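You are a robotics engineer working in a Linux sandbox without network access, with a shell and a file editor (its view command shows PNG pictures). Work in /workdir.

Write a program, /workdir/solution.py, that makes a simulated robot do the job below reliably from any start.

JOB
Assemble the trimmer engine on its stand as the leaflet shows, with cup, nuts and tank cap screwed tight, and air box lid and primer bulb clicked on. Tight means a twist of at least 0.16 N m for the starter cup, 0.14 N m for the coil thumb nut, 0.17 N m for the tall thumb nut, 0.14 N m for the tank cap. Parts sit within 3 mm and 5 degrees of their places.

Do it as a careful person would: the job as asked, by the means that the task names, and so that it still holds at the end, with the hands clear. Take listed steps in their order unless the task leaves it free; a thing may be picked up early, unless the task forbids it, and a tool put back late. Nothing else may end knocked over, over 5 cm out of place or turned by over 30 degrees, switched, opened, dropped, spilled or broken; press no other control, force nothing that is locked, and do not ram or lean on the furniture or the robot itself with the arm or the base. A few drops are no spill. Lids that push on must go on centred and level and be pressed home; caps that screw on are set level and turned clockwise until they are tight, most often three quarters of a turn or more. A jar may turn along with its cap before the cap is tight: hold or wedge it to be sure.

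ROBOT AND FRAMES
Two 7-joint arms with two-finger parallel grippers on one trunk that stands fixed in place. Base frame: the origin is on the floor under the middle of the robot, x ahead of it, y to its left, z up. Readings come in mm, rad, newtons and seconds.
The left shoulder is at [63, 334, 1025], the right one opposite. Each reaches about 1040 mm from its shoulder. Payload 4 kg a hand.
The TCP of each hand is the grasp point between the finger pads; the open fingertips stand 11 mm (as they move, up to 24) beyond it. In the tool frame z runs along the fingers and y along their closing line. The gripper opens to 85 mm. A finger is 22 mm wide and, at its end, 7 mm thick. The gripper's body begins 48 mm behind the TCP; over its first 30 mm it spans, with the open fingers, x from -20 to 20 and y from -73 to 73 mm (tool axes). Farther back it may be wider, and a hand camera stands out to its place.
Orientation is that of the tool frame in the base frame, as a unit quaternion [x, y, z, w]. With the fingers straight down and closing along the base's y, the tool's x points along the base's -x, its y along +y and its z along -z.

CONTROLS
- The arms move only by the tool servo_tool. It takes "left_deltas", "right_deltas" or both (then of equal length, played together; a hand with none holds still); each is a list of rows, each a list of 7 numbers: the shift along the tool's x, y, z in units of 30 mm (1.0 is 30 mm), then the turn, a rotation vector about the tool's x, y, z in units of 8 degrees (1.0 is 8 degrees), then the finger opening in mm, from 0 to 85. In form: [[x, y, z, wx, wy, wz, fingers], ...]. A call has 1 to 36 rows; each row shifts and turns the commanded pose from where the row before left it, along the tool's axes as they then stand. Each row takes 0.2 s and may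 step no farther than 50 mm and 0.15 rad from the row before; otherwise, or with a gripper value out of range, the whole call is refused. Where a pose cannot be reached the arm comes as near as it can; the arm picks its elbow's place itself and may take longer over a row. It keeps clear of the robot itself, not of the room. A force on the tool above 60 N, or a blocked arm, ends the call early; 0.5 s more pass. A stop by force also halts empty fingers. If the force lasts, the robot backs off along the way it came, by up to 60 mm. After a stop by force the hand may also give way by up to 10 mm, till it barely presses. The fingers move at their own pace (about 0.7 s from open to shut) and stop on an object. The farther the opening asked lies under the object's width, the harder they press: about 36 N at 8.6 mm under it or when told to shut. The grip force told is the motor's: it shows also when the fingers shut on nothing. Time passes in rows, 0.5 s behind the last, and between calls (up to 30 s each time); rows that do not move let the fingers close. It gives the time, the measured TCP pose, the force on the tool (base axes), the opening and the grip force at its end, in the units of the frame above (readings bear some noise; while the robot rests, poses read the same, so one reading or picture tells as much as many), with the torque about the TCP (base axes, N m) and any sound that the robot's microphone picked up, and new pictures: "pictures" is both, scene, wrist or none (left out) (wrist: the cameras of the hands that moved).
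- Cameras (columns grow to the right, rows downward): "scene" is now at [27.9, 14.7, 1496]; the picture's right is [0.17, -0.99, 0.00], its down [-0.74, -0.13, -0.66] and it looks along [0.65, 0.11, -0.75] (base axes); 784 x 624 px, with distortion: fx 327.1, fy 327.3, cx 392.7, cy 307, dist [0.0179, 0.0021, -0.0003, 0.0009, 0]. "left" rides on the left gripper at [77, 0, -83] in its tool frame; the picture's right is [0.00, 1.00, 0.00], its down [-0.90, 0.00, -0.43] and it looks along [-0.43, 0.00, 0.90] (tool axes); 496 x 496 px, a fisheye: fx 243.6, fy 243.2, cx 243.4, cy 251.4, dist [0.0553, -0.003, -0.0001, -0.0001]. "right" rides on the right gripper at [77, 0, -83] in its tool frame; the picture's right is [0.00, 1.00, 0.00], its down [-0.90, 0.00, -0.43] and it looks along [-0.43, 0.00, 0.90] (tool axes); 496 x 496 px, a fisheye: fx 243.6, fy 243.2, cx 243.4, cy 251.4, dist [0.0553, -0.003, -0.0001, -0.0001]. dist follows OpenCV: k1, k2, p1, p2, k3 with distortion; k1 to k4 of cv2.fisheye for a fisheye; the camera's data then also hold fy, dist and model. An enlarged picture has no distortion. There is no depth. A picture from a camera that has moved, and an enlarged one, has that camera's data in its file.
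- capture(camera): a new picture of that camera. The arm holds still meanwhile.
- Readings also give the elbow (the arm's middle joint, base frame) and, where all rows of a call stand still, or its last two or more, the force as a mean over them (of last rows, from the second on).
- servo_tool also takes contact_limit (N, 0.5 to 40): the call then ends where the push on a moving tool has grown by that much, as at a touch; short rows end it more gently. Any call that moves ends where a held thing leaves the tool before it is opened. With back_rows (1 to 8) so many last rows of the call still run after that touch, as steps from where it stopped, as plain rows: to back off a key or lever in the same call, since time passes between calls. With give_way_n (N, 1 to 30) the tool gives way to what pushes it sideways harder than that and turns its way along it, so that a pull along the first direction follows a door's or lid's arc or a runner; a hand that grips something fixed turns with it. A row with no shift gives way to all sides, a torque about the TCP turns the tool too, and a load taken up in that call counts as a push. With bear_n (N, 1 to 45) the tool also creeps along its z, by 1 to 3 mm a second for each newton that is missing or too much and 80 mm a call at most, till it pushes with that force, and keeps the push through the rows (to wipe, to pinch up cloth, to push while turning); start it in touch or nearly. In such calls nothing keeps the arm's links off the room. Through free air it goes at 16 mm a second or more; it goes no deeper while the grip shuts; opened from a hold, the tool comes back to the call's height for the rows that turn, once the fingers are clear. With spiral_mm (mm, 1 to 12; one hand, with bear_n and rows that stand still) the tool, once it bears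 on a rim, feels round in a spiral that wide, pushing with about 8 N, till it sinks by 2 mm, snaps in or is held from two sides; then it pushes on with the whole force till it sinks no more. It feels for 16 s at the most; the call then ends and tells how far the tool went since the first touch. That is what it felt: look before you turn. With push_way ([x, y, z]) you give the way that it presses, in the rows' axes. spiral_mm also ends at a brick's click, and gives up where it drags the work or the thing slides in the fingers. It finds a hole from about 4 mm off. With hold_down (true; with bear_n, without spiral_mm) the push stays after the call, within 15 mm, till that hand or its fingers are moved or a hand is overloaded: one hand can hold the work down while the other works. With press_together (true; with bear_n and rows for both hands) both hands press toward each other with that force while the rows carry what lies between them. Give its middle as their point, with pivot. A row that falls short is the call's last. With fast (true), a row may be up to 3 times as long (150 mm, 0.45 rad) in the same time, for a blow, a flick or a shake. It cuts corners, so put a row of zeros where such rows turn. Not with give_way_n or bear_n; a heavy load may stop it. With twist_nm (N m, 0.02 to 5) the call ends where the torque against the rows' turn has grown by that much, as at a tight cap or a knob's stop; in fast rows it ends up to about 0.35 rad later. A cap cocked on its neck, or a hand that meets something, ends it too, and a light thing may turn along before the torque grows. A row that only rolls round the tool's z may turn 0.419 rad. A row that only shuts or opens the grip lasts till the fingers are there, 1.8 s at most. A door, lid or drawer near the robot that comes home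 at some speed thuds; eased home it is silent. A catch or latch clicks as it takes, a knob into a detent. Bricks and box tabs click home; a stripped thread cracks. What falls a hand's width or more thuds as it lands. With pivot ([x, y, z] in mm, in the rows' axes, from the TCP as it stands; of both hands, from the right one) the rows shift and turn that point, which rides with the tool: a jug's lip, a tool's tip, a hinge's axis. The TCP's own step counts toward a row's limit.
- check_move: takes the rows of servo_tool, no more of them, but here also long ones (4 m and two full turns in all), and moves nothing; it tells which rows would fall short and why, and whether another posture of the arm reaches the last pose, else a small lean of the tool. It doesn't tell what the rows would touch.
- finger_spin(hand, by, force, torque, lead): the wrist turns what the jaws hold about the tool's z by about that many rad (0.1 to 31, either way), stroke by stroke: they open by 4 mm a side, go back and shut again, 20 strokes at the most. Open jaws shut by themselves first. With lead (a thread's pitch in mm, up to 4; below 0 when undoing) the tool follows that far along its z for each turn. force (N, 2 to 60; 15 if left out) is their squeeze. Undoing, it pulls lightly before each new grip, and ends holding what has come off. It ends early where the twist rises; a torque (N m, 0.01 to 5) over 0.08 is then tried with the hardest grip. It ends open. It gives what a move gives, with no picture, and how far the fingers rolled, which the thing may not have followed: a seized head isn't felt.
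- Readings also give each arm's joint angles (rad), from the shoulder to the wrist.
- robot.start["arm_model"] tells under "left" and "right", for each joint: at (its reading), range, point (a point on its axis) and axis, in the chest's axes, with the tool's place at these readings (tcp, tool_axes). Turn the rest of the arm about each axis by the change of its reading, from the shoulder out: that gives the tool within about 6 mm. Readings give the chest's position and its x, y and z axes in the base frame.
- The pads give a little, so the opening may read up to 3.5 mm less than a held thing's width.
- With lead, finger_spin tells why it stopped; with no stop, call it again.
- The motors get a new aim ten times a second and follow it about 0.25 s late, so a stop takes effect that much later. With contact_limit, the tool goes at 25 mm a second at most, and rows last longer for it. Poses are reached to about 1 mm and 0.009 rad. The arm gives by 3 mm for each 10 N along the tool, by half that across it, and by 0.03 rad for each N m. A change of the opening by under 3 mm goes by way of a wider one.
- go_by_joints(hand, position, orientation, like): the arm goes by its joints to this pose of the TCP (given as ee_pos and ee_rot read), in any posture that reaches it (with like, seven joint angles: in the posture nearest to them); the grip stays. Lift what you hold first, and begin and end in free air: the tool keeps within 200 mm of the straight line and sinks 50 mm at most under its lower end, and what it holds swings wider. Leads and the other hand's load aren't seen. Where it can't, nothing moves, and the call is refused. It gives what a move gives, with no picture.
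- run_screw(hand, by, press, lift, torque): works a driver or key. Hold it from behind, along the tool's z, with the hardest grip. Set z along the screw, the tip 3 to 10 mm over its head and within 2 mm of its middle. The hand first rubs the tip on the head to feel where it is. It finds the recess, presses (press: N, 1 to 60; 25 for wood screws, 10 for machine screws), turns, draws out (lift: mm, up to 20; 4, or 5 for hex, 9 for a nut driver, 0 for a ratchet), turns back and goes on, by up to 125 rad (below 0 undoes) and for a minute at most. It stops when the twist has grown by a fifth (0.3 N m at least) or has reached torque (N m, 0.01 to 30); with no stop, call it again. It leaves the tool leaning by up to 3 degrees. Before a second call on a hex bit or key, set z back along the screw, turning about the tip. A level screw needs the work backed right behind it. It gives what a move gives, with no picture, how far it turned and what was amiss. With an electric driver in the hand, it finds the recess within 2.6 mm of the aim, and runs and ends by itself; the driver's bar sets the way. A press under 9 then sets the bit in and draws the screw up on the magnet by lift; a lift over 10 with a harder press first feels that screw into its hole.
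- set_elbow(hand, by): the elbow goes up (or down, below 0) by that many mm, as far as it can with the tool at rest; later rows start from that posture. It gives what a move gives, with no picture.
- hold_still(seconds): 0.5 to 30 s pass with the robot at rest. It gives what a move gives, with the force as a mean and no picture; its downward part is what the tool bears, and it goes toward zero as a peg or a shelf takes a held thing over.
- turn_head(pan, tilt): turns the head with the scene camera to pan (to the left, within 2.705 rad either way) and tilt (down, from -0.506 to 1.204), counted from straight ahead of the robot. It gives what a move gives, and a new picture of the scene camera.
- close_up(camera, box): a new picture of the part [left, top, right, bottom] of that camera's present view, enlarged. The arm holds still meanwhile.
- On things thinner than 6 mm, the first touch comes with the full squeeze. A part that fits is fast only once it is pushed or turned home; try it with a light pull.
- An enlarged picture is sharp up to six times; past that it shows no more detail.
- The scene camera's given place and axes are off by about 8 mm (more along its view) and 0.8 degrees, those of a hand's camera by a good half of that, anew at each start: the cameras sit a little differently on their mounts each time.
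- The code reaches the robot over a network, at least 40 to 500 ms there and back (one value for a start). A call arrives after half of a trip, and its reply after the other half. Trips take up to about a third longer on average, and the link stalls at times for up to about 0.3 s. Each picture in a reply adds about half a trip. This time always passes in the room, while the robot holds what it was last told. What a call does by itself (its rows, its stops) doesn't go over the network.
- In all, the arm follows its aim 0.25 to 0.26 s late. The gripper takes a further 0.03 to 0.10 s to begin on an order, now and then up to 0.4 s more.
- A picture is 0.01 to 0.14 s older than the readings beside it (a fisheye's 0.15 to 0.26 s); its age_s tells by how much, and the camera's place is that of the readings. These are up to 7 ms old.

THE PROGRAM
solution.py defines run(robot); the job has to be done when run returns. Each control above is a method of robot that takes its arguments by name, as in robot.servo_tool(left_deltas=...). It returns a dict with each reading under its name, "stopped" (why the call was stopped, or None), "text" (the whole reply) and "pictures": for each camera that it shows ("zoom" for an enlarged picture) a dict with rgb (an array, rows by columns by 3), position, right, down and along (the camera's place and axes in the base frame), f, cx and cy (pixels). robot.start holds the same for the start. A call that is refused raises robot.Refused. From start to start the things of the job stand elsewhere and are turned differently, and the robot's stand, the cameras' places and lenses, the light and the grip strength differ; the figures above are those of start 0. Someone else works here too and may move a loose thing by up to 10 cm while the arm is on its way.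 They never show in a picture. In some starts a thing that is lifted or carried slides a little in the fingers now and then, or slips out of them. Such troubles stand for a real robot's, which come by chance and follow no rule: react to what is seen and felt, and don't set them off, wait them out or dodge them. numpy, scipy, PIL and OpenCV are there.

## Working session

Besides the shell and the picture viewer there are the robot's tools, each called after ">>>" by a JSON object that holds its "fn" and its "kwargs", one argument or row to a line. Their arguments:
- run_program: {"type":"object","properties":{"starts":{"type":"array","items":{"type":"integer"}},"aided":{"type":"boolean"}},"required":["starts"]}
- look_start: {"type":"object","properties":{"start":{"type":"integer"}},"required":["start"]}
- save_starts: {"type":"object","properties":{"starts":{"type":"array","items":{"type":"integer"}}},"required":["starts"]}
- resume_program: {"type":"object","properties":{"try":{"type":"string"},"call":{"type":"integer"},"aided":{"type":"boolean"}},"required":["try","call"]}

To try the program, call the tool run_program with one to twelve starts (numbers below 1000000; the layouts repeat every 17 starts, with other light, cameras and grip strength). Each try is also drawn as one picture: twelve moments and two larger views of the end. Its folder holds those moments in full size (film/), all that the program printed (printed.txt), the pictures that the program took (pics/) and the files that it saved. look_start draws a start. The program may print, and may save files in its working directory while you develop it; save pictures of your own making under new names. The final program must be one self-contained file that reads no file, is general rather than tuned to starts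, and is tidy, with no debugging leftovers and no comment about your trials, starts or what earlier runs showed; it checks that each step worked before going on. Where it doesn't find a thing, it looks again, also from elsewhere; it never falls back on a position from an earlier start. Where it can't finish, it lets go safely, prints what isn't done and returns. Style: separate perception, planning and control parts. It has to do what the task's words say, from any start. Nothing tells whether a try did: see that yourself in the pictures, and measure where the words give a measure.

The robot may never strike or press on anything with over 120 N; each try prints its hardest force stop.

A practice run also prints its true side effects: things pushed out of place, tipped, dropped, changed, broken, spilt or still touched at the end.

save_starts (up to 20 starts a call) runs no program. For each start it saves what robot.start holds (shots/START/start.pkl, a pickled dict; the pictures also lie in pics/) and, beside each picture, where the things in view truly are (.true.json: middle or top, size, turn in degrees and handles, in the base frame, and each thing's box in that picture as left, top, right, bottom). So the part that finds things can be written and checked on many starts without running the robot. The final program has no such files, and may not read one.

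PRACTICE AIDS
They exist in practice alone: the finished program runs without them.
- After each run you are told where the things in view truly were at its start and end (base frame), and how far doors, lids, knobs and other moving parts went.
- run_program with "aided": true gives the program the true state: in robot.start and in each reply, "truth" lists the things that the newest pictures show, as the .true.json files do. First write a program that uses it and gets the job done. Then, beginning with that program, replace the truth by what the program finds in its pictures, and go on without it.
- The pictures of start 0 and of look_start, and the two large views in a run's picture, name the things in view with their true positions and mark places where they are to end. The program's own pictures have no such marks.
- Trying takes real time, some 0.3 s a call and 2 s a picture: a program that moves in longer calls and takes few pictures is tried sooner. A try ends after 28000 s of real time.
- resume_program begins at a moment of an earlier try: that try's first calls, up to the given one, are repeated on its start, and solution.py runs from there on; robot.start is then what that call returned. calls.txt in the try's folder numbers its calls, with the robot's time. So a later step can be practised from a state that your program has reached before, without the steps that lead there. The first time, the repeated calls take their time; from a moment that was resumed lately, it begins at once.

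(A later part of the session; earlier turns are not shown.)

```bash
cd /workdir/dev; cat src/a_geometry.py src/b_models.py
```

```text
import math
from contextlib import suppress
from dataclasses import dataclass
from functools import cached_property, lru_cache
from itertools import product
from operator import itemgetter

import cv2
import numpy as np
from scipy.spatial import ConvexHull
from scipy.spatial.transform import Rotation

# ======================================================================
# Geometry: poses are 4x4 matrices, lengths are in mm, angles in degrees
# ======================================================================

UP = np.array([0.0, 0.0, 1.0])
first = itemgetter(0)


def frame(position=(0, 0, 0), rotation=None):
    pose = np.eye(4)
    pose[:3, 3] = position
    if rotation is not None:
        pose[:3, :3] = rotation
    return pose


def shift(x=0.0, y=0.0, z=0.0):
    return frame((x, y, z))


def turn(axis, degrees):
    return frame(rotation=Rotation.from_euler(axis, degrees, degrees=True).as_matrix())


def twist(six):
    """Pose from a shift and a rotation vector in degrees."""
    return frame(six[:3], Rotation.from_rotvec(np.radians(six[3:])).as_matrix())


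def untwist(pose):
    return np.r_[pose[:3, 3], np.degrees(Rotation.from_matrix(pose[:3, :3]).as_rotvec())]


def inverse(pose):
    return frame(-pose[:3, :3].T @ pose[:3, 3], pose[:3, :3].T)


def apply(pose, points):
    return np.asarray(points, float) @ pose[:3, :3].T + pose[:3, 3]


def unit(vectors):
    return vectors / np.maximum(np.linalg.norm(vectors, axis=-1, keepdims=True), 1e-9)


def wrap(degrees, period=360.0):
    return (degrees + period / 2) % period - period / 2


def heading(pose):
    return math.degrees(math.atan2(pose[1, 0], pose[0, 0]))


def lean(pose):
    """Angle between a pose's z axis and the vertical."""
    return math.degrees(math.acos(np.clip(pose[2, 2], -1, 1)))


def flat(x, y, z, yaw=0.0):
    return shift(x, y, z) @ turn('z', yaw)


def box_distance(a, b):
    """Signed distance from a box, given how far beyond its faces a point lies along two axes."""
    return np.sqrt(np.maximum(a, 0) ** 2 + np.maximum(b, 0) ** 2) + np.minimum(np.maximum(a, b), 0)


class Slab:
    """An upright box with rounded corners; a cylinder when the corners take it all.

    `edges` names the outlines that show in pictures: t(op), b(ottom) and the s(ides).
    `soft` is the radius of the bottom and the top edge. A `hole` is cut out of its shape.
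    """

    def __init__(self, length, width, corner, bottom, top, at=(0, 0), soft=(0.0, 0.0),
                 edges='tbs', hole=False, pose=None):
        self.core = np.array([length / 2 - corner, width / 2 - corner])
        self.corner, self.bottom, self.top = corner, bottom, top
        self.soft, self.edges, self.hole = soft, edges, hole
        self.pose = shift(*at) @ (np.eye(4) if pose is None else pose)
        self.back = inverse(self.pose)

    def outline(self, z, spacing):
        """Points and outward normals round the slab at a height."""
        least = 5 if not self.core.any() else 1 if self.corner > 1.6 else 0
        per_corner = int(np.clip(round(self.corner * math.pi / 2 / spacing), least, 14))
        centres, angles = [], []
        signs = np.array([(1, 1), (-1, 1), (-1, -1), (1, -1), (1, 1)])
        for k in range(4):
            count = min(round(2 * self.core[k % 2] / spacing), 24)
            share = np.r_[np.zeros(per_corner), (np.arange(count) + 0.5) / max(count, 1)][:, None]
            centres.append((signs[k] * (1 - share) + signs[k + 1] * share) * self.core)
            angles.append(k + np.r_[(np.arange(per_corner) + 0.5) / max(per_corner, 1), np.ones(count)])
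        angles = np.concatenate(angles) * math.pi / 2
        normals = np.c_[np.cos(angles), np.sin(angles), np.zeros(len(angles))]
        points = np.c_[np.vstack(centres), np.full(len(angles), z)] + self.corner * normals
        return apply(self.pose, points), normals @ self.pose[:3, :3].T

    def flanks(self, eye, spacing):
        """Points and tangents of the two lines where the side turns away from an eye."""
        eye = apply(self.back, eye)
        low, high = self.bottom + self.soft[0], self.top - self.soft[1]
        count = int(np.clip(round((high - low) / spacing), 1, 10))
        z = low + (high - low) * (np.arange(count) + 0.5) / count
        points, tangents = [], []
        for side in (1, -1):
            centre = np.zeros(2)
            for _ in range(3):
                way = eye[:2] - centre
                cosine = self.corner / max(math.hypot(*way), 1e-6)
                angle = math.atan2(way[1], way[0]) + side * math.acos(min(cosine, 1))
                normal = np.array([math.cos(angle), math.sin(angle)])
                centre = np.sign(normal) * self.core
            points.append(np.c_[np.tile(centre + self.corner * normal, (count, 1)), z])
            tangents.append(np.tile(UP * (cosine < 0.8), (count, 1)))
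        return apply(self.pose, np.vstack(points)), np.vstack(tangents) @ self.pose[:3, :3].T


def rod(diameter, bottom, top, **options):
    return Slab(diameter, diameter, diameter / 2, bottom, top, **options)


def bore(diameter, bottom, top, **options):
    return rod(diameter, bottom, top, **{'edges': 'tb', 'hole': True, **options})


def mark(length, width, corner, z, **options):
    """A flat marking on a level face."""
    return Slab(length, width, corner, z - 0.1, z + 0.1, edges='t', **options)


class Shape:
    """A solid made of slabs, with the edges by which it is seen."""

    def __init__(self, *slabs, spacing=2.5):
        self.slabs, self.spacing = slabs, spacing
        self.solids = [s for s in slabs if not s.hole]
        self.hollow = np.array([s.hole for s in slabs])
        self.backs = np.array([s.back[:3] for s in slabs]).transpose(1, 2, 0)
        self.measures = np.array([(*s.core, s.corner, s.bottom, s.top, *s.soft) for s in slabs]).T
        rims = [np.zeros((0, 11))]
        for slab in slabs:
            for name, z, soft, way in (('b', slab.bottom, slab.soft[0], -1), ('t', slab.top, slab.soft[1], 1)):
                if name in slab.edges:
                    points, normals = slab.outline(z, spacing)
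                    axes = np.tile(way * slab.pose[:3, 2], (len(points), 1))
                    free = self._free(slab, points - 0.3 * soft * (normals + axes))
                    rims.append(np.c_[points, normals, axes, np.full(len(points), soft), free])
        self.rims = np.vstack(rims)
        self.hulls = [np.vstack([s.outline(z, 6.0)[0] for z in (s.bottom, s.top)]) for s in self.solids]
        self.skin = np.vstack(self.hulls)
        low, high = self.skin.min(axis=0), self.skin.max(axis=0)
        self.middle, self.height = (low + high) / 2, high[2]
        self.size = float(np.linalg.norm(self.skin - self.middle, axis=1).max())

    @cached_property
    def cloud(self):
        """Points all over the sides and the underside."""
        points = []
        for slab in self.solids:
            spacing = 3.0 + 0.03 * max(slab.core.max(), slab.corner)
            layers = np.linspace(slab.bottom, slab.top, int((slab.top - slab.bottom) / 14) + 2)
            points += [slab.outline(z, spacing)[0] for z in layers]
            rim = points[-len(layers)]
            rings = int((slab.core.min() + slab.corner) / 7)
            points += [(rim + (rim.mean(axis=0) - rim) * k / rings)[::k] for k in range(1, rings + 1)]
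        return np.vstack(points)

    @cached_property
    def centre_of_mass(self):
        low, high = self.skin.min(axis=0), self.skin.max(axis=0)
        grid = low + (high - low) * (np.indices((20, 20, 20)).reshape(3, -1).T + 0.5) / 20
        return grid[self.distance(grid) < 0].mean(axis=0)

    def resting_sides(self):
        """The outward normals of the sides on which the shape may come to rest, the steadiest first."""
        faces = ConvexHull(self.skin - self.centre_of_mass).equations
        normals, heights = faces[:, :3], -faces[:, 3]
        overhang = np.array([(normals @ under - heights).max() for under in normals * heights[:, None]])
        return normals[[k for k in np.lexsort((heights, overhang.round(2))) if overhang[k] < 0.03 * self.size]]

    def _free(self, slab, points):
        """Which of a slab's edge points are not merged into other slabs."""
        others = [s is not slab and s.hole == slab.hole and s.top - s.bottom > 0.3 for s in self.slabs]
        return np.all(self._distances(points)[:, others] > 0.05, axis=1)

    def _distances(self, points):
        """Signed distances of points (rows) from the slabs (columns)."""
        length, width, corner, bottom, top, soft_bottom, soft_top = self.measures
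        x, y, z = points @ self.backs[:, :3] + self.backs[:, 3:]
        x, y = np.abs(x) - length, np.abs(y) - width
        under, over = bottom + soft_bottom - z, z - top + soft_top
        soft, ends = np.where(under > over, soft_bottom, soft_top), np.maximum(under, over)
        return box_distance(box_distance(x, y) + soft - corner, ends) - soft

    def distance(self, points):
        """Signed distance of points from the surface."""
        each = self._distances(points)
        return np.maximum(each[:, ~self.hollow].min(axis=1), 0.25 - each[:, self.hollow].min(axis=1, initial=1e9))

    def contour(self, eye):
        """All edge points and tangents as seen from an eye, and which of them are real edges."""
        corners, out, axes, soft, free = np.split(self.rims, [3, 6, 9, 10], axis=1)
        ways = eye - corners + soft * (out + axes)
        sideways, endways = (ways * out).sum(axis=1), (ways * axes).sum(axis=1)
        grazing = sideways * endways < 0
        angle = np.where(grazing, np.arctan2(np.abs(sideways), np.abs(endways)), math.pi / 4)[:, None]
        points = [corners + soft * ((np.cos(angle) - 1) * out + (np.sin(angle) - 1) * axes)]
        tangents = [np.cross(axes, out)]
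        real = [(free[:, 0] > 0) & (grazing | (soft[:, 0] <= 1.0))]
        for slab in self.solids:
            if 's' in slab.edges:
                on, along = slab.flanks(eye, self.spacing)
                points.append(on)
                tangents.append(along)
                real.append(along.any(axis=1))
        return np.vstack(points), np.vstack(tangents), np.concatenate(real)

    def hides(self, points, eye, margin=-0.15):
        """Which points this shape hides from an eye; both are given in the shape's frame."""
        ways = unit(eye - points)
        nearest = ((self.middle - points) * ways).sum(axis=1)
        miss = np.linalg.norm(points + nearest[:, None] * ways - self.middle, axis=1)
        half = np.sqrt(np.maximum((self.size + abs(margin)) ** 2 - miss ** 2, 0))
        gone, end = np.maximum(nearest - half, 0.6), np.minimum(nearest + half, np.linalg.norm(eye - points, axis=1))
        hidden = np.zeros(len(points), bool)
        open_ = np.flatnonzero(gone < end)
        while len(open_):
            room = self.distance(points[open_] + gone[open_, None] * ways[open_]) - margin
            hidden[open_] = room < 0
            gone[open_] += np.maximum(room, np.minimum(0.6 + 0.1 * gone[open_], 3))
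            open_ = open_[(room >= 0) & (gone[open_] < end[open_])]
        return hidden


def on_floor(shape, pose, spot):
    """A shape's pose, shifted so that it rests on the level of a spot with its middle over it."""
    return frame(np.subtract(spot, (*apply(pose, shape.middle)[:2], apply(pose, shape.skin)[:, 2].min()))) @ pose


# ======================================================================
# What the leaflet and the kit say: shapes, grips and the order of assembly
# ======================================================================

def pair(make):
    return [make(1), make(-1)]


# The stand's frame: origin on the bench under the crankshaft, x toward the cylinder, z up.
PLATE = Slab(235, 320, 1.5, 0, 7.5, at=(47.5, 5), edges='t')
STAND = Shape(
    PLATE,
    *[rod(6.8, 0, 8.2, at=(47.5 + a * 107.2, 5 + b * 149.9), edges='t') for a in (1, -1) for b in (1, -1)],
    rod(90, 7, 55, edges=''),
    rod(112.7, 54, 60, soft=(0, 0.5), edges='t'),
    Slab(97.3, 94.6, 14, 54, 60, at=(48.65, 0), soft=(0, 0.5), edges='t'),
    Slab(20, 148, 10, 54, 60, edges=''),
    rod(37.9, 59, 60.6, edges='t'),
    *[rod(7.6, 59, 60.9, at=(a * 21.2, b * 30.8), edges='t') for a in (1, -1) for b in (1, -1)],
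    rod(19.2, 59, 62.7, edges='t'),
    rod(12, 59, 91.1, soft=(0, 1), edges='s'),
    rod(8, 90, 104.2, soft=(0, 1.2), edges=''),
    *pair(lambda s: rod(5, 59, 92.3, at=(62, s * 26), soft=(0, 1), edges='s')),
    *pair(lambda s: rod(12, 59, 108.7, at=(0, s * 64), soft=(0, 0.8), edges='s')),
    *pair(lambda s: rod(6, 108, 130.5, at=(0, s * 64), soft=(0, 1), edges='')),
    Slab(44, 60, 2, 7, 62, at=(120.5, 0), edges=''),
    Slab(60, 14, 5, 26, 42, at=(145, 0), edges=''),
    Slab(58, 46, 6, 7, 50, at=(66, 62), edges=''),
    Slab(35.3, 33.2, 3, 25, 50.6, at=(65.4, -70.5), soft=(2, 2), edges='t'),
    Slab(60.8, 48.8, 5, 7, 54.2, at=(66, -116), soft=(0, 0.5), edges='t'),
    Slab(55.1, 43.3, 3, 46.2, 54.3, at=(66, -116), hole=True, edges=''),
    Slab(60, 28, 1, 7, 12, at=(10, -116), edges=''),
    rod(23.4, 7, 46.3, at=(-4, -116), soft=(0, 0.6), edges='ts'),
    rod(7.7, 46, 53.3, at=(-4, -116), soft=(0, 1.5), edges='ts'),
    Slab(135.5, 26.4, 2, 7, 20, at=(20, 121.7), soft=(0, 0.8), edges='t'),
    Slab(24, 80, 2, 7, 18, at=(0, 75), edges=''),
    *pair(lambda s: rod(6, 19, 35.8, at=(20 + s * 54, 121.7), soft=(0, 1.2), edges='s')),
    spacing=4)

LEAFLET = Shape(Slab(302, 421, 0.5, -2, 0, pose=turn('y', -59.5) @ shift(151), edges='t'),
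                Slab(150, 421, 0.5, 0, 3, at=(75, 0), edges=''), spacing=10)

# Colours against that of the bench, as logarithms: lightness, red over green, green over blue.
METAL, WHITE, GREY, SLATE, BLACK = (0.05, -0.03, 0), (0.45, -0.02, 0), (-0.5, -0.02, -0.03), (-0.85, -0.05, -0.14), (-1.35, -0.03, -0.06)
BEIGE, CREAM, GOLD, BRASS = (-0.1, 0.02, 0.04), (0, 0.03, 0.19), (-0.42, 0.1, 0.6), (-0.32, 0.19, 0.79)
YELLOW, ORANGE, BLUE, TEAL = (-0.35, 0.2, 1.65), (-0.28, 0.36, 0.75), (-0.41, -0.62, -0.56), (-0.37, -0.72, -0.13)


@dataclass(frozen=True)
class Grip:
    """Where the pads take a part: the width there, the height of the fingertips' lowest corner
    and of the top of the gripped face, the hand's heading on the part (None: any), the point
    between the pads, how far that lies off their middle toward the camera's side, and the cost
    of using this grip rather than the best."""
    width: float
    low: float
    high: float
    heading: float = None
    at: tuple = (0.0, 0.0)
    aside: float = 0.0
    cost: float = 0.0


@dataclass(frozen=True, eq=False)
class Kind:
    """A sort of part. Its frame is at its foot, turned as on the stand.

    `period` is the turn after which it looks the same again (0: round); a `reversible` part is the same upside down.
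    """
    name: str
    shape: Shape
    colour: tuple
    period: float
    grips: tuple
    reversible: bool = False

    @cached_property
    def rests(self):
        """The likeliest poses in which the part may lie on a floor at z = 0, its middle over the origin."""
        sides, turns = [-UP], np.array([turn('z', yaw)[:3, :3] for yaw in range(0, 360, self.period or 5)])
        for side in self.shape.resting_sides():
            new = np.max(turns @ side @ np.transpose(sides)) < math.cos(math.radians(13))
            if new and not (self.reversible and side[2] > 0.9):
                sides.append(side)
        poses = [on_floor(self.shape, turn('y', math.degrees(math.acos(np.clip(-z, -1, 1))))
                          @ turn('z', -math.degrees(math.atan2(y, x))), (0, 0, 0)) for x, y, z in sides]
        return sorted(poses, key=lambda pose: apply(pose, self.shape.centre_of_mass)[2])[:6]

    def headings(self, rest):
        """Turns about the vertical that cover all looks of the part in a resting pose."""
        period = self.period if abs(rest[2, 2]) > 0.99 else 360
        return np.arange(0, period or 1, np.clip(300 / self.shape.size, 7.5, 15))


def thumb_nut(stem, shoulder, head, height, hole):
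    return Shape(rod(stem, 0, shoulder + 1, edges='bs'), rod(head, shoulder, height, soft=(0.5, 0.5)),
                 bore(hole, 0, height), spacing=1.5)


FLYWHEEL = Kind('flywheel', Shape(
    rod(87.6, 0, 11.3, soft=(0.5, 0.5)), rod(78, 1, 17, edges=''),
    rod(33.9, 1, 28.6, soft=(0, 0.5), edges='ts'), bore(13.2, 0, 28.6, edges='t')), METAL, 0, (Grip(34, 19, 28),))
CUP = Kind('starter cup', Shape(
    rod(35, 0, 16.3, soft=(0.5, 0.5)), bore(28.9, 5.7, 16.3, edges='t'), bore(9.9, 0, 5.6), spacing=1.5),
    GOLD, 0, (Grip(35, 3, 16),))
SPACER = Kind('coil spacer', Shape(
    rod(14, 0, 10, soft=(0.3, 0.3)), bore(5.7, 0, 10), spacing=1.2),
    WHITE, 0, (Grip(14, 1.5, 10, aside=-2), Grip(14, 1.5, 10, aside=5, cost=6)), reversible=True)
COIL = Kind('ignition coil', Shape(
    Slab(17.9, 69.4, 4, 0, 8.6, soft=(0.3, 0.3)),
    Slab(33, 21.6, 3, 0, 19.3, at=(5.1, 0), soft=(2, 2)), mark(29, 17.6, 1, 19.3, at=(5.1, 0)),
    *pair(lambda s: Slab(20, 8.4, 0.1, 0, 8.6, at=(-9, s * 16.5))),
    *pair(lambda s: bore(6.5, 0, 8.6, at=(0, s * 26))), spacing=2),
    SLATE, 360, (Grip(21.6, 10, 18, 0, (3, 0)), Grip(69.4, 1.5, 8.6, 0, aside=-3, cost=40)))
COIL_NUT = Kind('coil thumb nut', thumb_nut(12.6, 12.8, 19.3, 22, 6.3), BRASS, 0, (Grip(19.6, 12, 22, aside=-2),))
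BULB = Kind('primer bulb', Shape(
    rod(20.9, 0, 9, soft=(0.5, 0.5)), rod(19.8, 1, 20.1, soft=(0, 9.85), edges='ts'), spacing=1.5),
    TEAL, 0, (Grip(21, 1.5, 9),))
FILTER = Kind('air filter', Shape(
    Slab(54, 42, 3, 0, 17.9, soft=(0.6, 0.6)), mark(47.2, 35.2, 0.3, 17.9)),
    ORANGE, 180, (Grip(42, 9.5, 18, 0), Grip(54, 9.5, 18, 90, cost=6)))
LID = Kind('air box lid', Shape(
    Slab(67.6, 55.5, 9, 0, 20.2, soft=(0.5, 2.5)), *[mark(2.8, 33.8, 1, 20.2, at=(7 * k, 0)) for k in range(-3, 4)]),
    GREY, 180, (Grip(55.5, 6, 18, 0), Grip(67.6, 6, 18, 90, cost=6)))
MOUNT = Kind('tank mount', Shape(
    rod(20.9, 0, 7.5, soft=(0.5, 0.5)), rod(11.9, 1, 19.2, soft=(0, 1.5), edges='ts'), bore(6.8, 0, 19.2),
    spacing=1.5), BLACK, 0, (Grip(12, 8.5, 18), Grip(21, 1.5, 7.5, aside=-4, cost=40)))
TANK = Kind('fuel tank', Shape(
    Slab(81.3, 55.3, 10, 0, 51.1, soft=(3, 5.4)), rod(30.5, 50, 66, soft=(0, 0.8), edges='s'),
    bore(24.8, 46, 66, edges='t'), Slab(129.7, 22, 11, 0, 5.3, soft=(0.3, 0.3)),
    *pair(lambda s: bore(13.1, 0, 5.3, at=(s * 54, 0)))),
    CREAM, 180, (Grip(55.3, 22, 46, 0), Grip(31, 53, 66, cost=6)))
CAP = Kind('tank cap', Shape(rod(40.6, 0, 18.5, soft=(0.5, 2)), spacing=1.5), YELLOW, 0, (Grip(41, 4, 17),))
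COVER = Kind('fan cover', Shape(
    rod(105.7, 0, 52.9, soft=(0.3, 1.5)), Slab(93.7, 87.7, 12, 0, 52.9, at=(46.85, 0), soft=(0.3, 1.5)),
    rod(54.2, 52, 62.4, soft=(0, 0.8), edges='ts'), bore(44.1, 0, 62.4, edges='t'),
    Slab(17.9, 145.6, 8.95, 48.4, 52.9, soft=(0.3, 1)), *pair(lambda s: bore(7.2, 48.4, 52.9, at=(0, s * 64))),
    *[mark(3, 55.6, 1.4, 52.9, at=(59.8 + 8 * k, 0)) for k in range(4)], spacing=3.5),
    BLUE, 360, (Grip(54, 54, 62),))
STARTER = Kind('pull starter', Shape(
    rod(83.6, 0, 18.4, soft=(0.5, 4)), rod(49, 5, 31.7, soft=(0, 2), edges='s'), mark(45, 45, 22.5, 31.7),
    Slab(18.8, 146.6, 9.4, 0, 6, soft=(0.3, 0.3)), *pair(lambda s: bore(7.2, 0, 6, at=(0, s * 64))),
    rod(13.2, -24.2, 24.2, at=(-61.9, 0, 11.6), pose=turn('x', 90), soft=(0.6, 0.6)),
    rod(10.2, -58, -40, at=(0, 0, 11.6), pose=turn('y', 90), edges='s'), spacing=3),
    BEIGE, 360, (Grip(49, 20.5, 30),))
TALL_NUT = Kind('tall thumb nut', thumb_nut(13.4, 16.2, 23.6, 24.8, 6.5), BLACK, 0,
                (Grip(23.6, 9, 25, aside=-2), Grip(23.6, 13, 25, aside=-3, cost=6)))


@dataclass(frozen=True)
class Thread:
    """The pitch of a thread and the twist (N m) at which it is tight."""
    pitch: float
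    tight: float


@dataclass(frozen=True, eq=False)
class Step:
    """A part and its seat on the stand. It meets its pin `entry` above the seat, and slides down
    to `rest` above it; from there it is screwed on its `thread`, or pressed until it `clicks`."""
    kind: Kind
    seat: tuple
    entry: float
    rest: float = 0.0
    thread: Thread = None
    clicks: bool = False


STEPS = (
    Step(FLYWHEEL, (0, 0, 62.9), 41.5),
    Step(CUP, (0, 0, 92), 13, 4.2, Thread(1.25, 0.16)),
    *pair(lambda s: Step(SPACER, (62, s * 26, 60), 32.3)),
    Step(COIL, (62, 0, 70), 22.3),
    *pair(lambda s: Step(COIL_NUT, (62, s * 26, 78.2), 14, 4.8, Thread(0.8, 0.14))),
    Step(BULB, (-4, -116, 46), 7, 1, clicks=True),
    Step(FILTER, (66, -116, 46.2), 8),
    Step(LID, (66, -116, 49.2), 15, 1, clicks=True),
    *pair(lambda s: Step(MOUNT, (20 + s * 54, 121.7, 20), 15.8)),
    Step(TANK, (20, 121.7, 27.5), 11.7),
    Step(CAP, (20, 121.7, 79.3), 14.2, 6.7, Thread(3, 0.14)),
    Step(COVER, (0, 0, 60), 48),
    Step(STARTER, (0, 0, 113), 17.5),
    *pair(lambda s: Step(TALL_NUT, (0, s * 64, 119), 11.5, 6, Thread(1.0, 0.17))),
)


# The hand, in the tool's frame.
CAMERA_MOUNT = shift(77, 0, -83) @ turn('y', -25.5) @ turn('z', 90)
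WIDEST = 85.0
PAD_HALF_WIDTH = 11.0


def fingertip(gap):
    """How far the fingertips stand beyond the TCP: they swing forward as they close."""
    return math.sqrt(57.5 ** 2 - (gap / 2 - 5.6) ** 2) - 33.1


@lru_cache(maxsize=None)
def fingers_shape(gap):
    tip, half = fingertip(gap), gap / 2
    knuckle = 58 + gap / 5.5
    return Shape(
        *pair(lambda s: Slab(22, 7, 0.5, tip - 38, tip, at=(0, s * (half + 3.5)), edges='')),
        *pair(lambda s: Slab(20, 13, 0.5, tip - 40, tip - 16, at=(0, s * (half + 6.5)), edges='')),
        *pair(lambda s: Slab(28, 24, 2, tip - 56, tip - 36, at=(0, s * (half + 12)), edges='')),
        *pair(lambda s: Slab(38, 36, 2, tip - 70, tip - 50, at=(0, s * (half + 16)), edges='')),
        Slab(40, 2 * knuckle, 3, -80, min(tip - 62, -48), edges=''))


HAND_BODY = Shape(
    Slab(76, 130, 20, -150, -78, edges=''), rod(100, -330, -150, edges=''),
    Slab(50, 50, 5, -125, -72, at=(80, 0), edges=''), Slab(50, 100, 10, -200, -140, at=(60, 0), edges=''))
```

```bash
cd /workdir/dev; cat src/c_view.py src/d_finding.py
```

```text
# ======================================================================
# Perception: shapes are found in pictures by their colours and fitted by their edges
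# ======================================================================

class View:
    """A picture without distortion and the pose of its camera (x right, y down, z along)."""

    def __init__(self, picture, pose, screens=()):
        self.rgb, self.pose, self.screens = picture['rgb'], pose, list(screens)
        self.focal, self.centre = picture['f'], np.array([picture['cx'], picture['cy']])
        self.size = np.array(self.rgb.shape[1::-1])
        self.tone = cv2.GaussianBlur(np.sqrt(self.rgb.astype(np.float32) + 4) * 16, (0, 0), 0.9)
        self.smaller = {}

    @property
    def eye(self):
        return self.pose[:3, 3]

    def project(self, points, pose=None):
        local = apply(inverse(self.pose if pose is None else pose), points)
        return self.centre + self.focal * local[..., :2] / np.maximum(local[..., 2:], 1e-3)

    def rays(self, pixels):
        pixels = np.asarray(pixels, float)
        local = np.concatenate([(pixels - self.centre) / self.focal, np.ones_like(pixels[..., :1])], axis=-1)
        return local @ self.pose[:3, :3].T

    def on_level(self, pixels, z):
        """Where the rays of pixels meet a level plane."""
        rays = self.rays(pixels)
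        return self.eye + rays * (z - self.eye[2]) / rays[..., 2:]

    def scale(self, point):
        """Pixels for each mm at a point."""
        return self.focal / apply(inverse(self.pose), point)[2]

    def shows(self, pixels, border=3):
        return np.all((pixels > border) & (pixels < self.size - 1 - border), axis=-1)

    def normals(self, points, tangents):
        along = unit(self.project(points + 0.1 * tangents) - self.project(points))
        return np.c_[-along[:, 1], along[:, 0]]

    def edges_near(self, pixels, normals, reach, least=2.2):
        """For each pixel, the offset along its normal to the likeliest edge, and that edge's strength."""
        steps = np.arange(-math.ceil(reach) - 2, math.ceil(reach) + 2.1, 0.5)
        along = np.c_[normals[:, 1], -normals[:, 0]]
        profile = 0
        for aside in (-1.5, 0, 1.5):
            spots = ((pixels + aside * along)[:, None] + steps[:, None] * normals[:, None]).astype(np.float32)
            profile += cv2.remap(self.tone, spots[..., 0], spots[..., 1], cv2.INTER_CUBIC,
                                 borderMode=cv2.BORDER_REPLICATE) / 3
        slope = np.linalg.norm(profile[:, 2:] - profile[:, :-2], axis=-1) / math.sqrt(3)
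        before, here, after, steps = slope[:, :-2], slope[:, 1:-1], slope[:, 2:], steps[2:-2]
        merit = np.where((here >= before) & (here > after) & (here > least),
                         np.sqrt(here) * np.exp(-0.5 * (steps / (0.7 * reach)) ** 2), 0)
        best = np.arange(len(pixels)), merit.argmax(axis=1)
        bend = np.minimum(before[best] - 2 * here[best] + after[best], -1e-6)
        offset = steps[best[1]] + 0.25 * np.clip((before[best] - after[best]) / bend, -1, 1)
        return offset, np.where(merit[best] > 0, here[best], 0)

    def reduced(self, factor):
        factor = min(1.0, 2 ** (round(4 * math.log2(factor)) / 4))
        if factor not in self.smaller:
            rgb = cv2.resize(self.rgb, None, fx=factor, fy=factor, interpolation=cv2.INTER_AREA)
            cx, cy = (self.centre + 0.5) * factor - 0.5
            self.smaller[factor] = View({'rgb': rgb, 'f': self.focal * factor, 'cx': cx, 'cy': cy}, None, self.screens)
        self.smaller[factor].pose = self.pose
        return self.smaller[factor]

    @cached_property
    def edge_maps(self):
        """For eight directions, how surely an edge runs across that direction near each pixel."""
        dx, dy = (cv2.Sobel(self.tone, cv2.CV_32F, *order, scale=1 / 8) for order in ((1, 0), (0, 1)))
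        slopes = [np.linalg.norm(dx * math.cos(k * math.pi / 8) + dy * math.sin(k * math.pi / 8), axis=2)
                  for k in range(8)]
        clean = [np.maximum(slopes[k] - 1.2 * slopes[k - 4] - 1.0, 0) for k in range(8)]
        return np.array([slope / (slope + 6) for slope in clean], np.float32)

    def silhouette(self, things, grow=0, floor=0.0):
        """The pixels that shapes at their poses cover, with all that lies under `floor` raised to it."""
        mask = np.zeros(self.rgb.shape[:2], np.uint8)
        for shape, pose in things:
            for hull in shape.hulls:
                corners = self.project(np.maximum(apply(pose, hull), (-np.inf, -np.inf, floor)))
                cv2.fillConvexPoly(mask, cv2.convexHull(np.clip(corners, -5000, 5000).round().astype(np.int32)), 1)
        return cv2.dilate(mask, np.ones((2 * grow + 1, 2 * grow + 1))) > 0

    def unscreened(self, points, screens):
        """Which points no other thing hides."""
        seen = np.ones(len(points), bool)
        for shape, pose in screens:
            back = inverse(pose)
            seen[seen] = ~shape.hides(apply(back, points[seen]), apply(back, self.eye), margin=0.4)
        return seen

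    def edges_of(self, shape, pose, screens=(), inside=True):
        """A shape's edge points and tangents, in its own frame, that this picture should show."""
        eye = apply(inverse(pose), self.eye)
        points, tangents, seen = shape.contour(eye)
        placed = apply(pose, points)
        if inside:
            seen &= self.shows(self.project(placed))
        seen[seen] = ~shape.hides(points[seen], eye)
        seen[seen] = self.unscreened(placed[seen], [*self.screens, *screens])
        return points[seen], tangents[seen]


def fit_edges(views, shape, model, spreads, reaches, screens=()):
    """Adjusts numbers until a shape's edges lie on those of the pictures.

    `model(numbers, view)` gives the camera's and the shape's pose; `spreads` says how far each
    number may be from zero, and `reaches` how far (mm) edges are looked for, round by round.
    """
    spreads = np.asarray(spreads, float)
    numbers, free = np.zeros(len(spreads)), np.flatnonzero(spreads)
    given = [view.pose for view in views]
    for reach in reaches:
        rows, misses, weights, widths = [], [], [], []
        for view, camera in zip(views, given):
            view.pose, pose = model(numbers, camera)
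            points, tangents = view.edges_of(shape, pose, screens)
            if len(points) < 6:
                continue
            scale = view.scale(apply(pose, points.mean(axis=0)))
            pixels = view.project(apply(pose, points))
            normals = view.normals(apply(pose, points), tangents @ pose[:3, :3].T)
            width = max(2.0, reach * scale)
            offsets, strengths = view.edges_near(pixels, normals, width)
            moved = (model(numbers + 1e-3 * np.eye(len(numbers))[k], camera) for k in free)
            rows.append(np.stack([((view.project(apply(p, points), c) - pixels) * normals).sum(axis=1) / 1e-3
                                  for c, p in moved], axis=1))
            misses.append(offsets)
            weights.append(np.sqrt(np.minimum(strengths / 10, 1)) / max(1.0, 0.35 * scale))
            widths.append(np.full(len(points), 0.3 * width))
        if not rows:
            break
        rows, misses, weights, widths = np.vstack(rows), *map(np.concatenate, (misses, weights, widths))
        step = np.zeros(len(free))
        for _ in range(8):
            trust = weights / np.sqrt(1 + ((rows @ step - misses) / widths) ** 2)
            step = np.linalg.lstsq(np.vstack([rows * trust[:, None], np.diag(1 / spreads[free])]),
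                                   np.r_[misses * trust, -numbers[free] / spreads[free]], rcond=None)[0]
        numbers[free] += step
    for view, camera in zip(views, given):
        view.pose = camera
    return numbers


def fit_pose(views, shape, guess, spreads, reaches=(2.5, 1.5, 0.8, 0.5, 0.5), about=None, screens=()):
    """Fits a shape's pose; `spreads` are its six freedoms along and about the axes of `about`."""
    about = guess if about is None else about
    rest = inverse(about) @ guess
    numbers = fit_edges(views, shape, lambda six, camera: (camera, about @ twist(six) @ rest),
                        spreads, reaches, screens)
    return about @ twist(numbers) @ rest


def edge_agreement(view, shape, pose, screens=(), slack=0.45):
    """For each visible edge point of a shape, how well the picture has it in the right place (0 to 1)."""
    points, tangents = view.edges_of(shape, pose, screens)
    if len(points) == 0:
        return np.zeros(0)
    points, tangents = apply(pose, points), tangents @ pose[:3, :3].T
    slack = max(1.0, slack * view.scale(points.mean(axis=0)))
    offsets, strengths = view.edges_near(view.project(points), view.normals(points, tangents), 1.5 * slack)
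    return (np.abs(offsets) < slack) * np.minimum(strengths / 4, 1)


def edge_support(view, shape, pose, screens=(), slack=0.45):
    """The share of a shape's visible edges that the picture has in the right place."""
    agreement = edge_agreement(view, shape, pose, screens, slack)
    return float(agreement.mean()) if len(agreement) >= 12 else 0.0


def match_edges(view, shape, guesses, radius, keep=1):
    """Slides each guessed pose level by up to `radius`; gives the poses whose edges match best."""
    middle = apply(guesses[0], shape.middle)
    small = view.reduced((0.3 + 18 / shape.size) / view.scale(middle))
    span = int(radius * small.scale(middle)) + 1
    border = span + int(2 * shape.size * small.scale(middle))
    maps = np.pad(small.edge_maps, ((0, 0), (border, border), (border, border)), constant_values=0.1)
    results = []
    for guess in guesses:
        points, tangents = small.edges_of(shape, guess, inside=False)
        points, tangents = apply(guess, points), tangents @ guess[:3, :3].T
        normals = small.normals(points, tangents)
        bins = np.round(np.arctan2(normals[:, 1], normals[:, 0]) * 8 / math.pi).astype(int) % 8
        corners = np.round(small.project(points)).astype(int) + border - span
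        usable = np.all((corners >= 0) & (corners + 2 * span < maps.shape[:0:-1]), axis=1)
        if usable.sum() < 12:
            continue
        total = sum(maps[k, v:v + 2 * span + 1, u:u + 2 * span + 1]
                    for k, (u, v) in zip(bins[usable], corners[usable])) / usable.sum()
        _, best, _, place = cv2.minMaxLoc(total)
        centre = points.mean(axis=0)
        moved = small.on_level(small.project(centre) + place - span, centre[2])
        results.append((best, frame(moved - centre) @ guess))
    return [pose for _, pose in sorted(results, key=lambda result: -result[0])[:keep]]


def level_pose(pose):
    return flat(*pose[:3, 3], heading(pose))


def find_stand(view):
    """The stand's pose from a picture that shows its whole red plate, or None."""
    red, green, blue = cv2.split(view.rgb.astype(np.float32) + 8)
    mask = ((red > 1.6 * green) & (blue > 0.8 * green)).astype(np.uint8)
    count, labels, stats, _ = cv2.connectedComponentsWithStats(mask)
    if count < 2:
        return None
    rows, columns = np.nonzero(labels == 1 + stats[1:, cv2.CC_STAT_AREA].argmax())
    drop = 500.0
    spots = (view.on_level(np.c_[columns, rows], view.eye[2] - drop) - view.eye)[:, :2]
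    middle, sides, angle = cv2.minAreaRect(spots.astype(np.float32))
    scale = 2 * (PLATE.core + PLATE.corner).sum() / max(sum(sides), 1)
    plate = flat(*(view.eye + scale * np.r_[middle, -drop]), angle + 90 * (sides[0] > sides[1]))
    poses = [fit_pose([view], STAND, plate @ turn('z', half) @ inverse(PLATE.pose @ shift(z=PLATE.top)),
                      (10, 10, 20, 0, 0, 3), (8, 5, 3, 2, 1.5, 1)) for half in (0, 180)]
    best = max(poses, key=lambda pose: edge_support(view, STAND, pose))
    return best if edge_support(view, STAND, best) > 0.5 else None


def calibrate_hand(views, guess):
    """The error of a hand camera's mount, the stand's pose, and how well the pictures agree with both."""
    guess = match_edges(views[0], STAND, [shift(z=z) @ guess for z in range(-36, 37, 9)], 40)[0]

    def model(numbers, camera):
        return camera @ twist(numbers[:6]), guess @ flat(*numbers[6:])

    numbers = fit_edges(views, STAND, model, (5, 5, 7, 0.5, 0.5, 0.5, 10, 10, 20, 2), (8, 5, 3, 2, 1.2, 0.8, 0.5, 0.5))
    for view in views:
        view.pose, stand = model(numbers, view.pose)
    return twist(numbers[:6]), stand, min(edge_support(view, STAND, stand) for view in views)


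def calibrate_head(view, seen, stand):
    """The error of the scene camera's pose, from where it sees the stand and where that is."""
    rough = inverse(view.pose) @ stand @ inverse(seen) @ view.pose
    numbers = fit_edges([view], STAND, lambda six, camera: (camera @ rough @ twist(six), stand),
                        (8, 8, 12, 0.8, 0.8, 0.8), (3, 2, 1.2, 1, 1))
    return rough @ twist(numbers)


def find_leaflet(view, stand):
    """The pose of the board that carries the leaflet, or None."""
    poses = []
    for y in (-150, 0, 150):
        guesses = [stand @ flat(240, y, 0, yaw) for yaw in range(-24, 25, 3)]
        poses += [fit_pose([view], LEAFLET, pose, (20, 20, 0, 0, 0, 5), (15, 10, 6, 3, 2))
                  for pose in match_edges(view, LEAFLET, guesses, 130, keep=2)]
    best = max(poses, key=lambda pose: edge_support(view, LEAFLET, pose, slack=2.5), default=None)
    return best if best is not None and edge_support(view, LEAFLET, best, slack=2.5) > 0.5 else None


def likeness(shades, colour):
    spread = 0.08 + 0.2 * math.hypot(*colour[1:])
    return np.exp(-0.5 * (((shades - np.float32(colour)) / np.float32((0.3, spread, spread))) ** 2).sum(axis=-1))


class Search:
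    """Looks for parts on the bench in one view."""

    def __init__(self, view, level, fixtures):
        self.view, self.level = view, level
        logs = np.log(cv2.GaussianBlur(view.rgb.astype(np.float32), (0, 0), 0.8) + 12)
        bench = logs[~view.silhouette([*fixtures, *view.screens])]
        red, green, blue = cv2.split(logs - np.median(bench[::7], axis=0) if len(bench) else logs)
        self.shades = np.dstack([(red + green + blue) / 3, red - green, green - blue])
        self.scale = view.scale(view.on_level(view.size / 2, level))

    def spots(self, kind, count, known):
        """Merits and places of spots that have edges and a part's colour over about its size."""
        height, reach = self.level + 0.6 * kind.shape.height, kind.shape.size * self.scale
        free = ~self.view.silhouette([*known, *self.view.screens], grow=2, floor=height)
        near = np.ones((2 * int(3 * self.scale) + 1,) * 2)
        busy = cv2.dilate(free * np.clip(2.5 * self.view.edge_maps.max(axis=0) - 0.5, 0, 1), near)
        merit = likeness(self.shades, kind.colour) * busy * free
        for _ in range(2):
            merit = cv2.blur(merit, (2 * int(0.55 * reach) + 1,) * 2)
        for _ in range(count):
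            _, best, _, pixel = cv2.minMaxLoc(merit)
            if best < 0.06:
                break
            cv2.circle(merit, pixel, int(1.3 * reach), 0, -1)
            yield best, self.view.on_level(pixel, height)

    def quality(self, kind, pose, known):
        """How well the edges and the colour at a pose agree with a part, from 0 to 1."""
        inside = self.view.silhouette([(kind.shape, pose)])
        shown = self.view.shows(self.view.project(apply(pose, kind.shape.skin))).mean()
        if inside.sum() < 20:
            return 0.0
        colour = np.percentile(likeness(self.shades[inside], kind.colour), 75)
        return shown * edge_support(self.view, kind.shape, pose, known) * min(1.0, 2 * colour)

    def examine(self, kind, spot, known):
        """The quality and pose of the best fit of a part near a spot."""
        guesses = [flat(*spot[:2], self.level, yaw) @ shift(*-kind.shape.middle[:2])
                   for yaw in np.arange(0, kind.period or 1, 7.5)]
        poses = [fit_pose([self.view], kind.shape, guess, (4, 4, 0, 0, 0, 6 * bool(kind.period)),
                          (4, 2.5, 1.5, 1, 1), screens=known)
                 for guess in match_edges(self.view, kind.shape, guesses, 4 + 0.5 * kind.shape.size, keep=3)]
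        return max(((self.quality(kind, pose, known), pose) for pose in poses), key=first, default=(0.0, None))


def overlap(one, other):
    """Whether two shapes at their poses run into each other."""
    apart = np.linalg.norm(apply(one[1], one[0].middle) - apply(other[1], other[0].middle))
    if apart > one[0].size + other[0].size:
        return False
    return apart < min(one[0].size, other[0].size) or any(
        a.distance(apply(inverse(at) @ pose, b.skin * 0.8 + b.middle * 0.2)).min() < -1.0
        for (a, at), (b, pose) in ((one, other), (other, one)))


def best_first(fits):
    """The sure fits as they come, then the fair ones by their quality."""
    fair = []
    for fit in fits:
        if fit[0] > 0.7:
            yield fit
        elif fit[0] > 0.55:
            fair.append(fit)
    yield from sorted(fair, key=first, reverse=True)


def find_parts(views, kinds, level, known):
    """Poses on the bench for a list of kinds, with None for those that no view shows."""
    searches = [Search(view, level, known) for view in views]
    known, poses = list(known), [None] * len(kinds)
    for kind in sorted(dict.fromkeys(kinds), key=lambda kind: -kind.shape.size):
        wanted = [k for k, other in enumerate(kinds) if other is kind]
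        spots = [(*spot, search) for search in searches for spot in search.spots(kind, len(wanted) + 4, known)]
        for _, pose in best_first(search.examine(kind, spot, known)
                                  for _, spot, search in sorted(spots, key=first, reverse=True)):
            if not any(overlap((kind.shape, pose), thing) for thing in known):
                poses[wanted.pop(0)] = pose
                known.append((kind.shape, pose))
            if not wanted:
                break
    return poses


def fit_lying(views, kind, spot, floors, known, guesses=()):
    """The support and pose of the best fit near a spot, of a part that may lie on any side on any of the floors.

    Of the fits, the one that explains the most edges is taken; `guesses` are further poses to try.
    """
    shape, guesses, fits = kind.shape, list(guesses), []
    for rest, floor in product(kind.rests, floors):
        turned = [flat(*spot[:2], floor, yaw) @ rest for yaw in kind.headings(rest)]
        guesses += match_edges(views[0], shape, turned, 8 + 0.6 * shape.size, keep=2)
    for pose in guesses:
        for spreads, doubt in (((3, 3, 0.7, 0.2, 0.2, 8), 0.5), ((3, 3, 4, 8, 8, 8), 0.54))[:len(views)]:
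            pose = fit_pose(views, shape, pose, spreads, (4, 2.5, 1.5, 0.8, 0.6), frame(apply(pose, shape.middle)), known)
            agreement = np.concatenate([edge_agreement(view, shape, pose, known, 0.6) for view in views])
            if len(agreement) >= 12 * len(views):
                fits.append(((agreement - doubt).sum(), agreement.mean(), pose))
    return max(fits, key=first, default=(0.0, 0.0, None))[1:]


def likely_spots(views, kind, relief, known, fixtures):
    """Points where the views may show a part, however it lies and whatever it lies on; the likeliest first."""
    found = []
    for view in views:
        search = Search(view, relief.level, known)
        for _, spot in search.spots(kind, 5, [thing for thing in known if thing[0] not in fixtures]):
            spot = relief.meet(view.eye, spot, 0.4 * kind.shape.height)
            _, pose = fit_lying([view], kind, spot, relief.floors(spot, kind.shape.size), known)
            if pose is not None:
                found.append((search.quality(kind, pose, known), apply(pose, kind.shape.middle)))
    return [spot for quality, spot in sorted(found, key=first, reverse=True) if quality > 0.4]


def still_there(views, kind, pose, others):
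    """Whether any of the views shows a part within a few mm of a pose."""
    middle = apply(pose, kind.shape.middle)
    fits = ((view, fit_pose([view], kind.shape, pose, (2, 2, 0, 0, 0, 2), (2.5, 1.5, 1), frame(middle), others))
            for view in views if view.shows(view.project(middle)))
    return any(edge_support(view, kind.shape, fit, others) > 0.5 for view, fit in fits)


def height_on_pin(kind, pose, seat):
    """How far over its seat a part is, if it is centred, level and rightly turned there; else infinity."""
    offset = inverse(seat) @ pose
    turned = abs(wrap(heading(offset), kind.period)) if kind.period else 0.0
    return offset[2, 3] if math.hypot(*offset[:2, 3]) < 2.8 and lean(offset) < 5 and turned < 5 else math.inf
```

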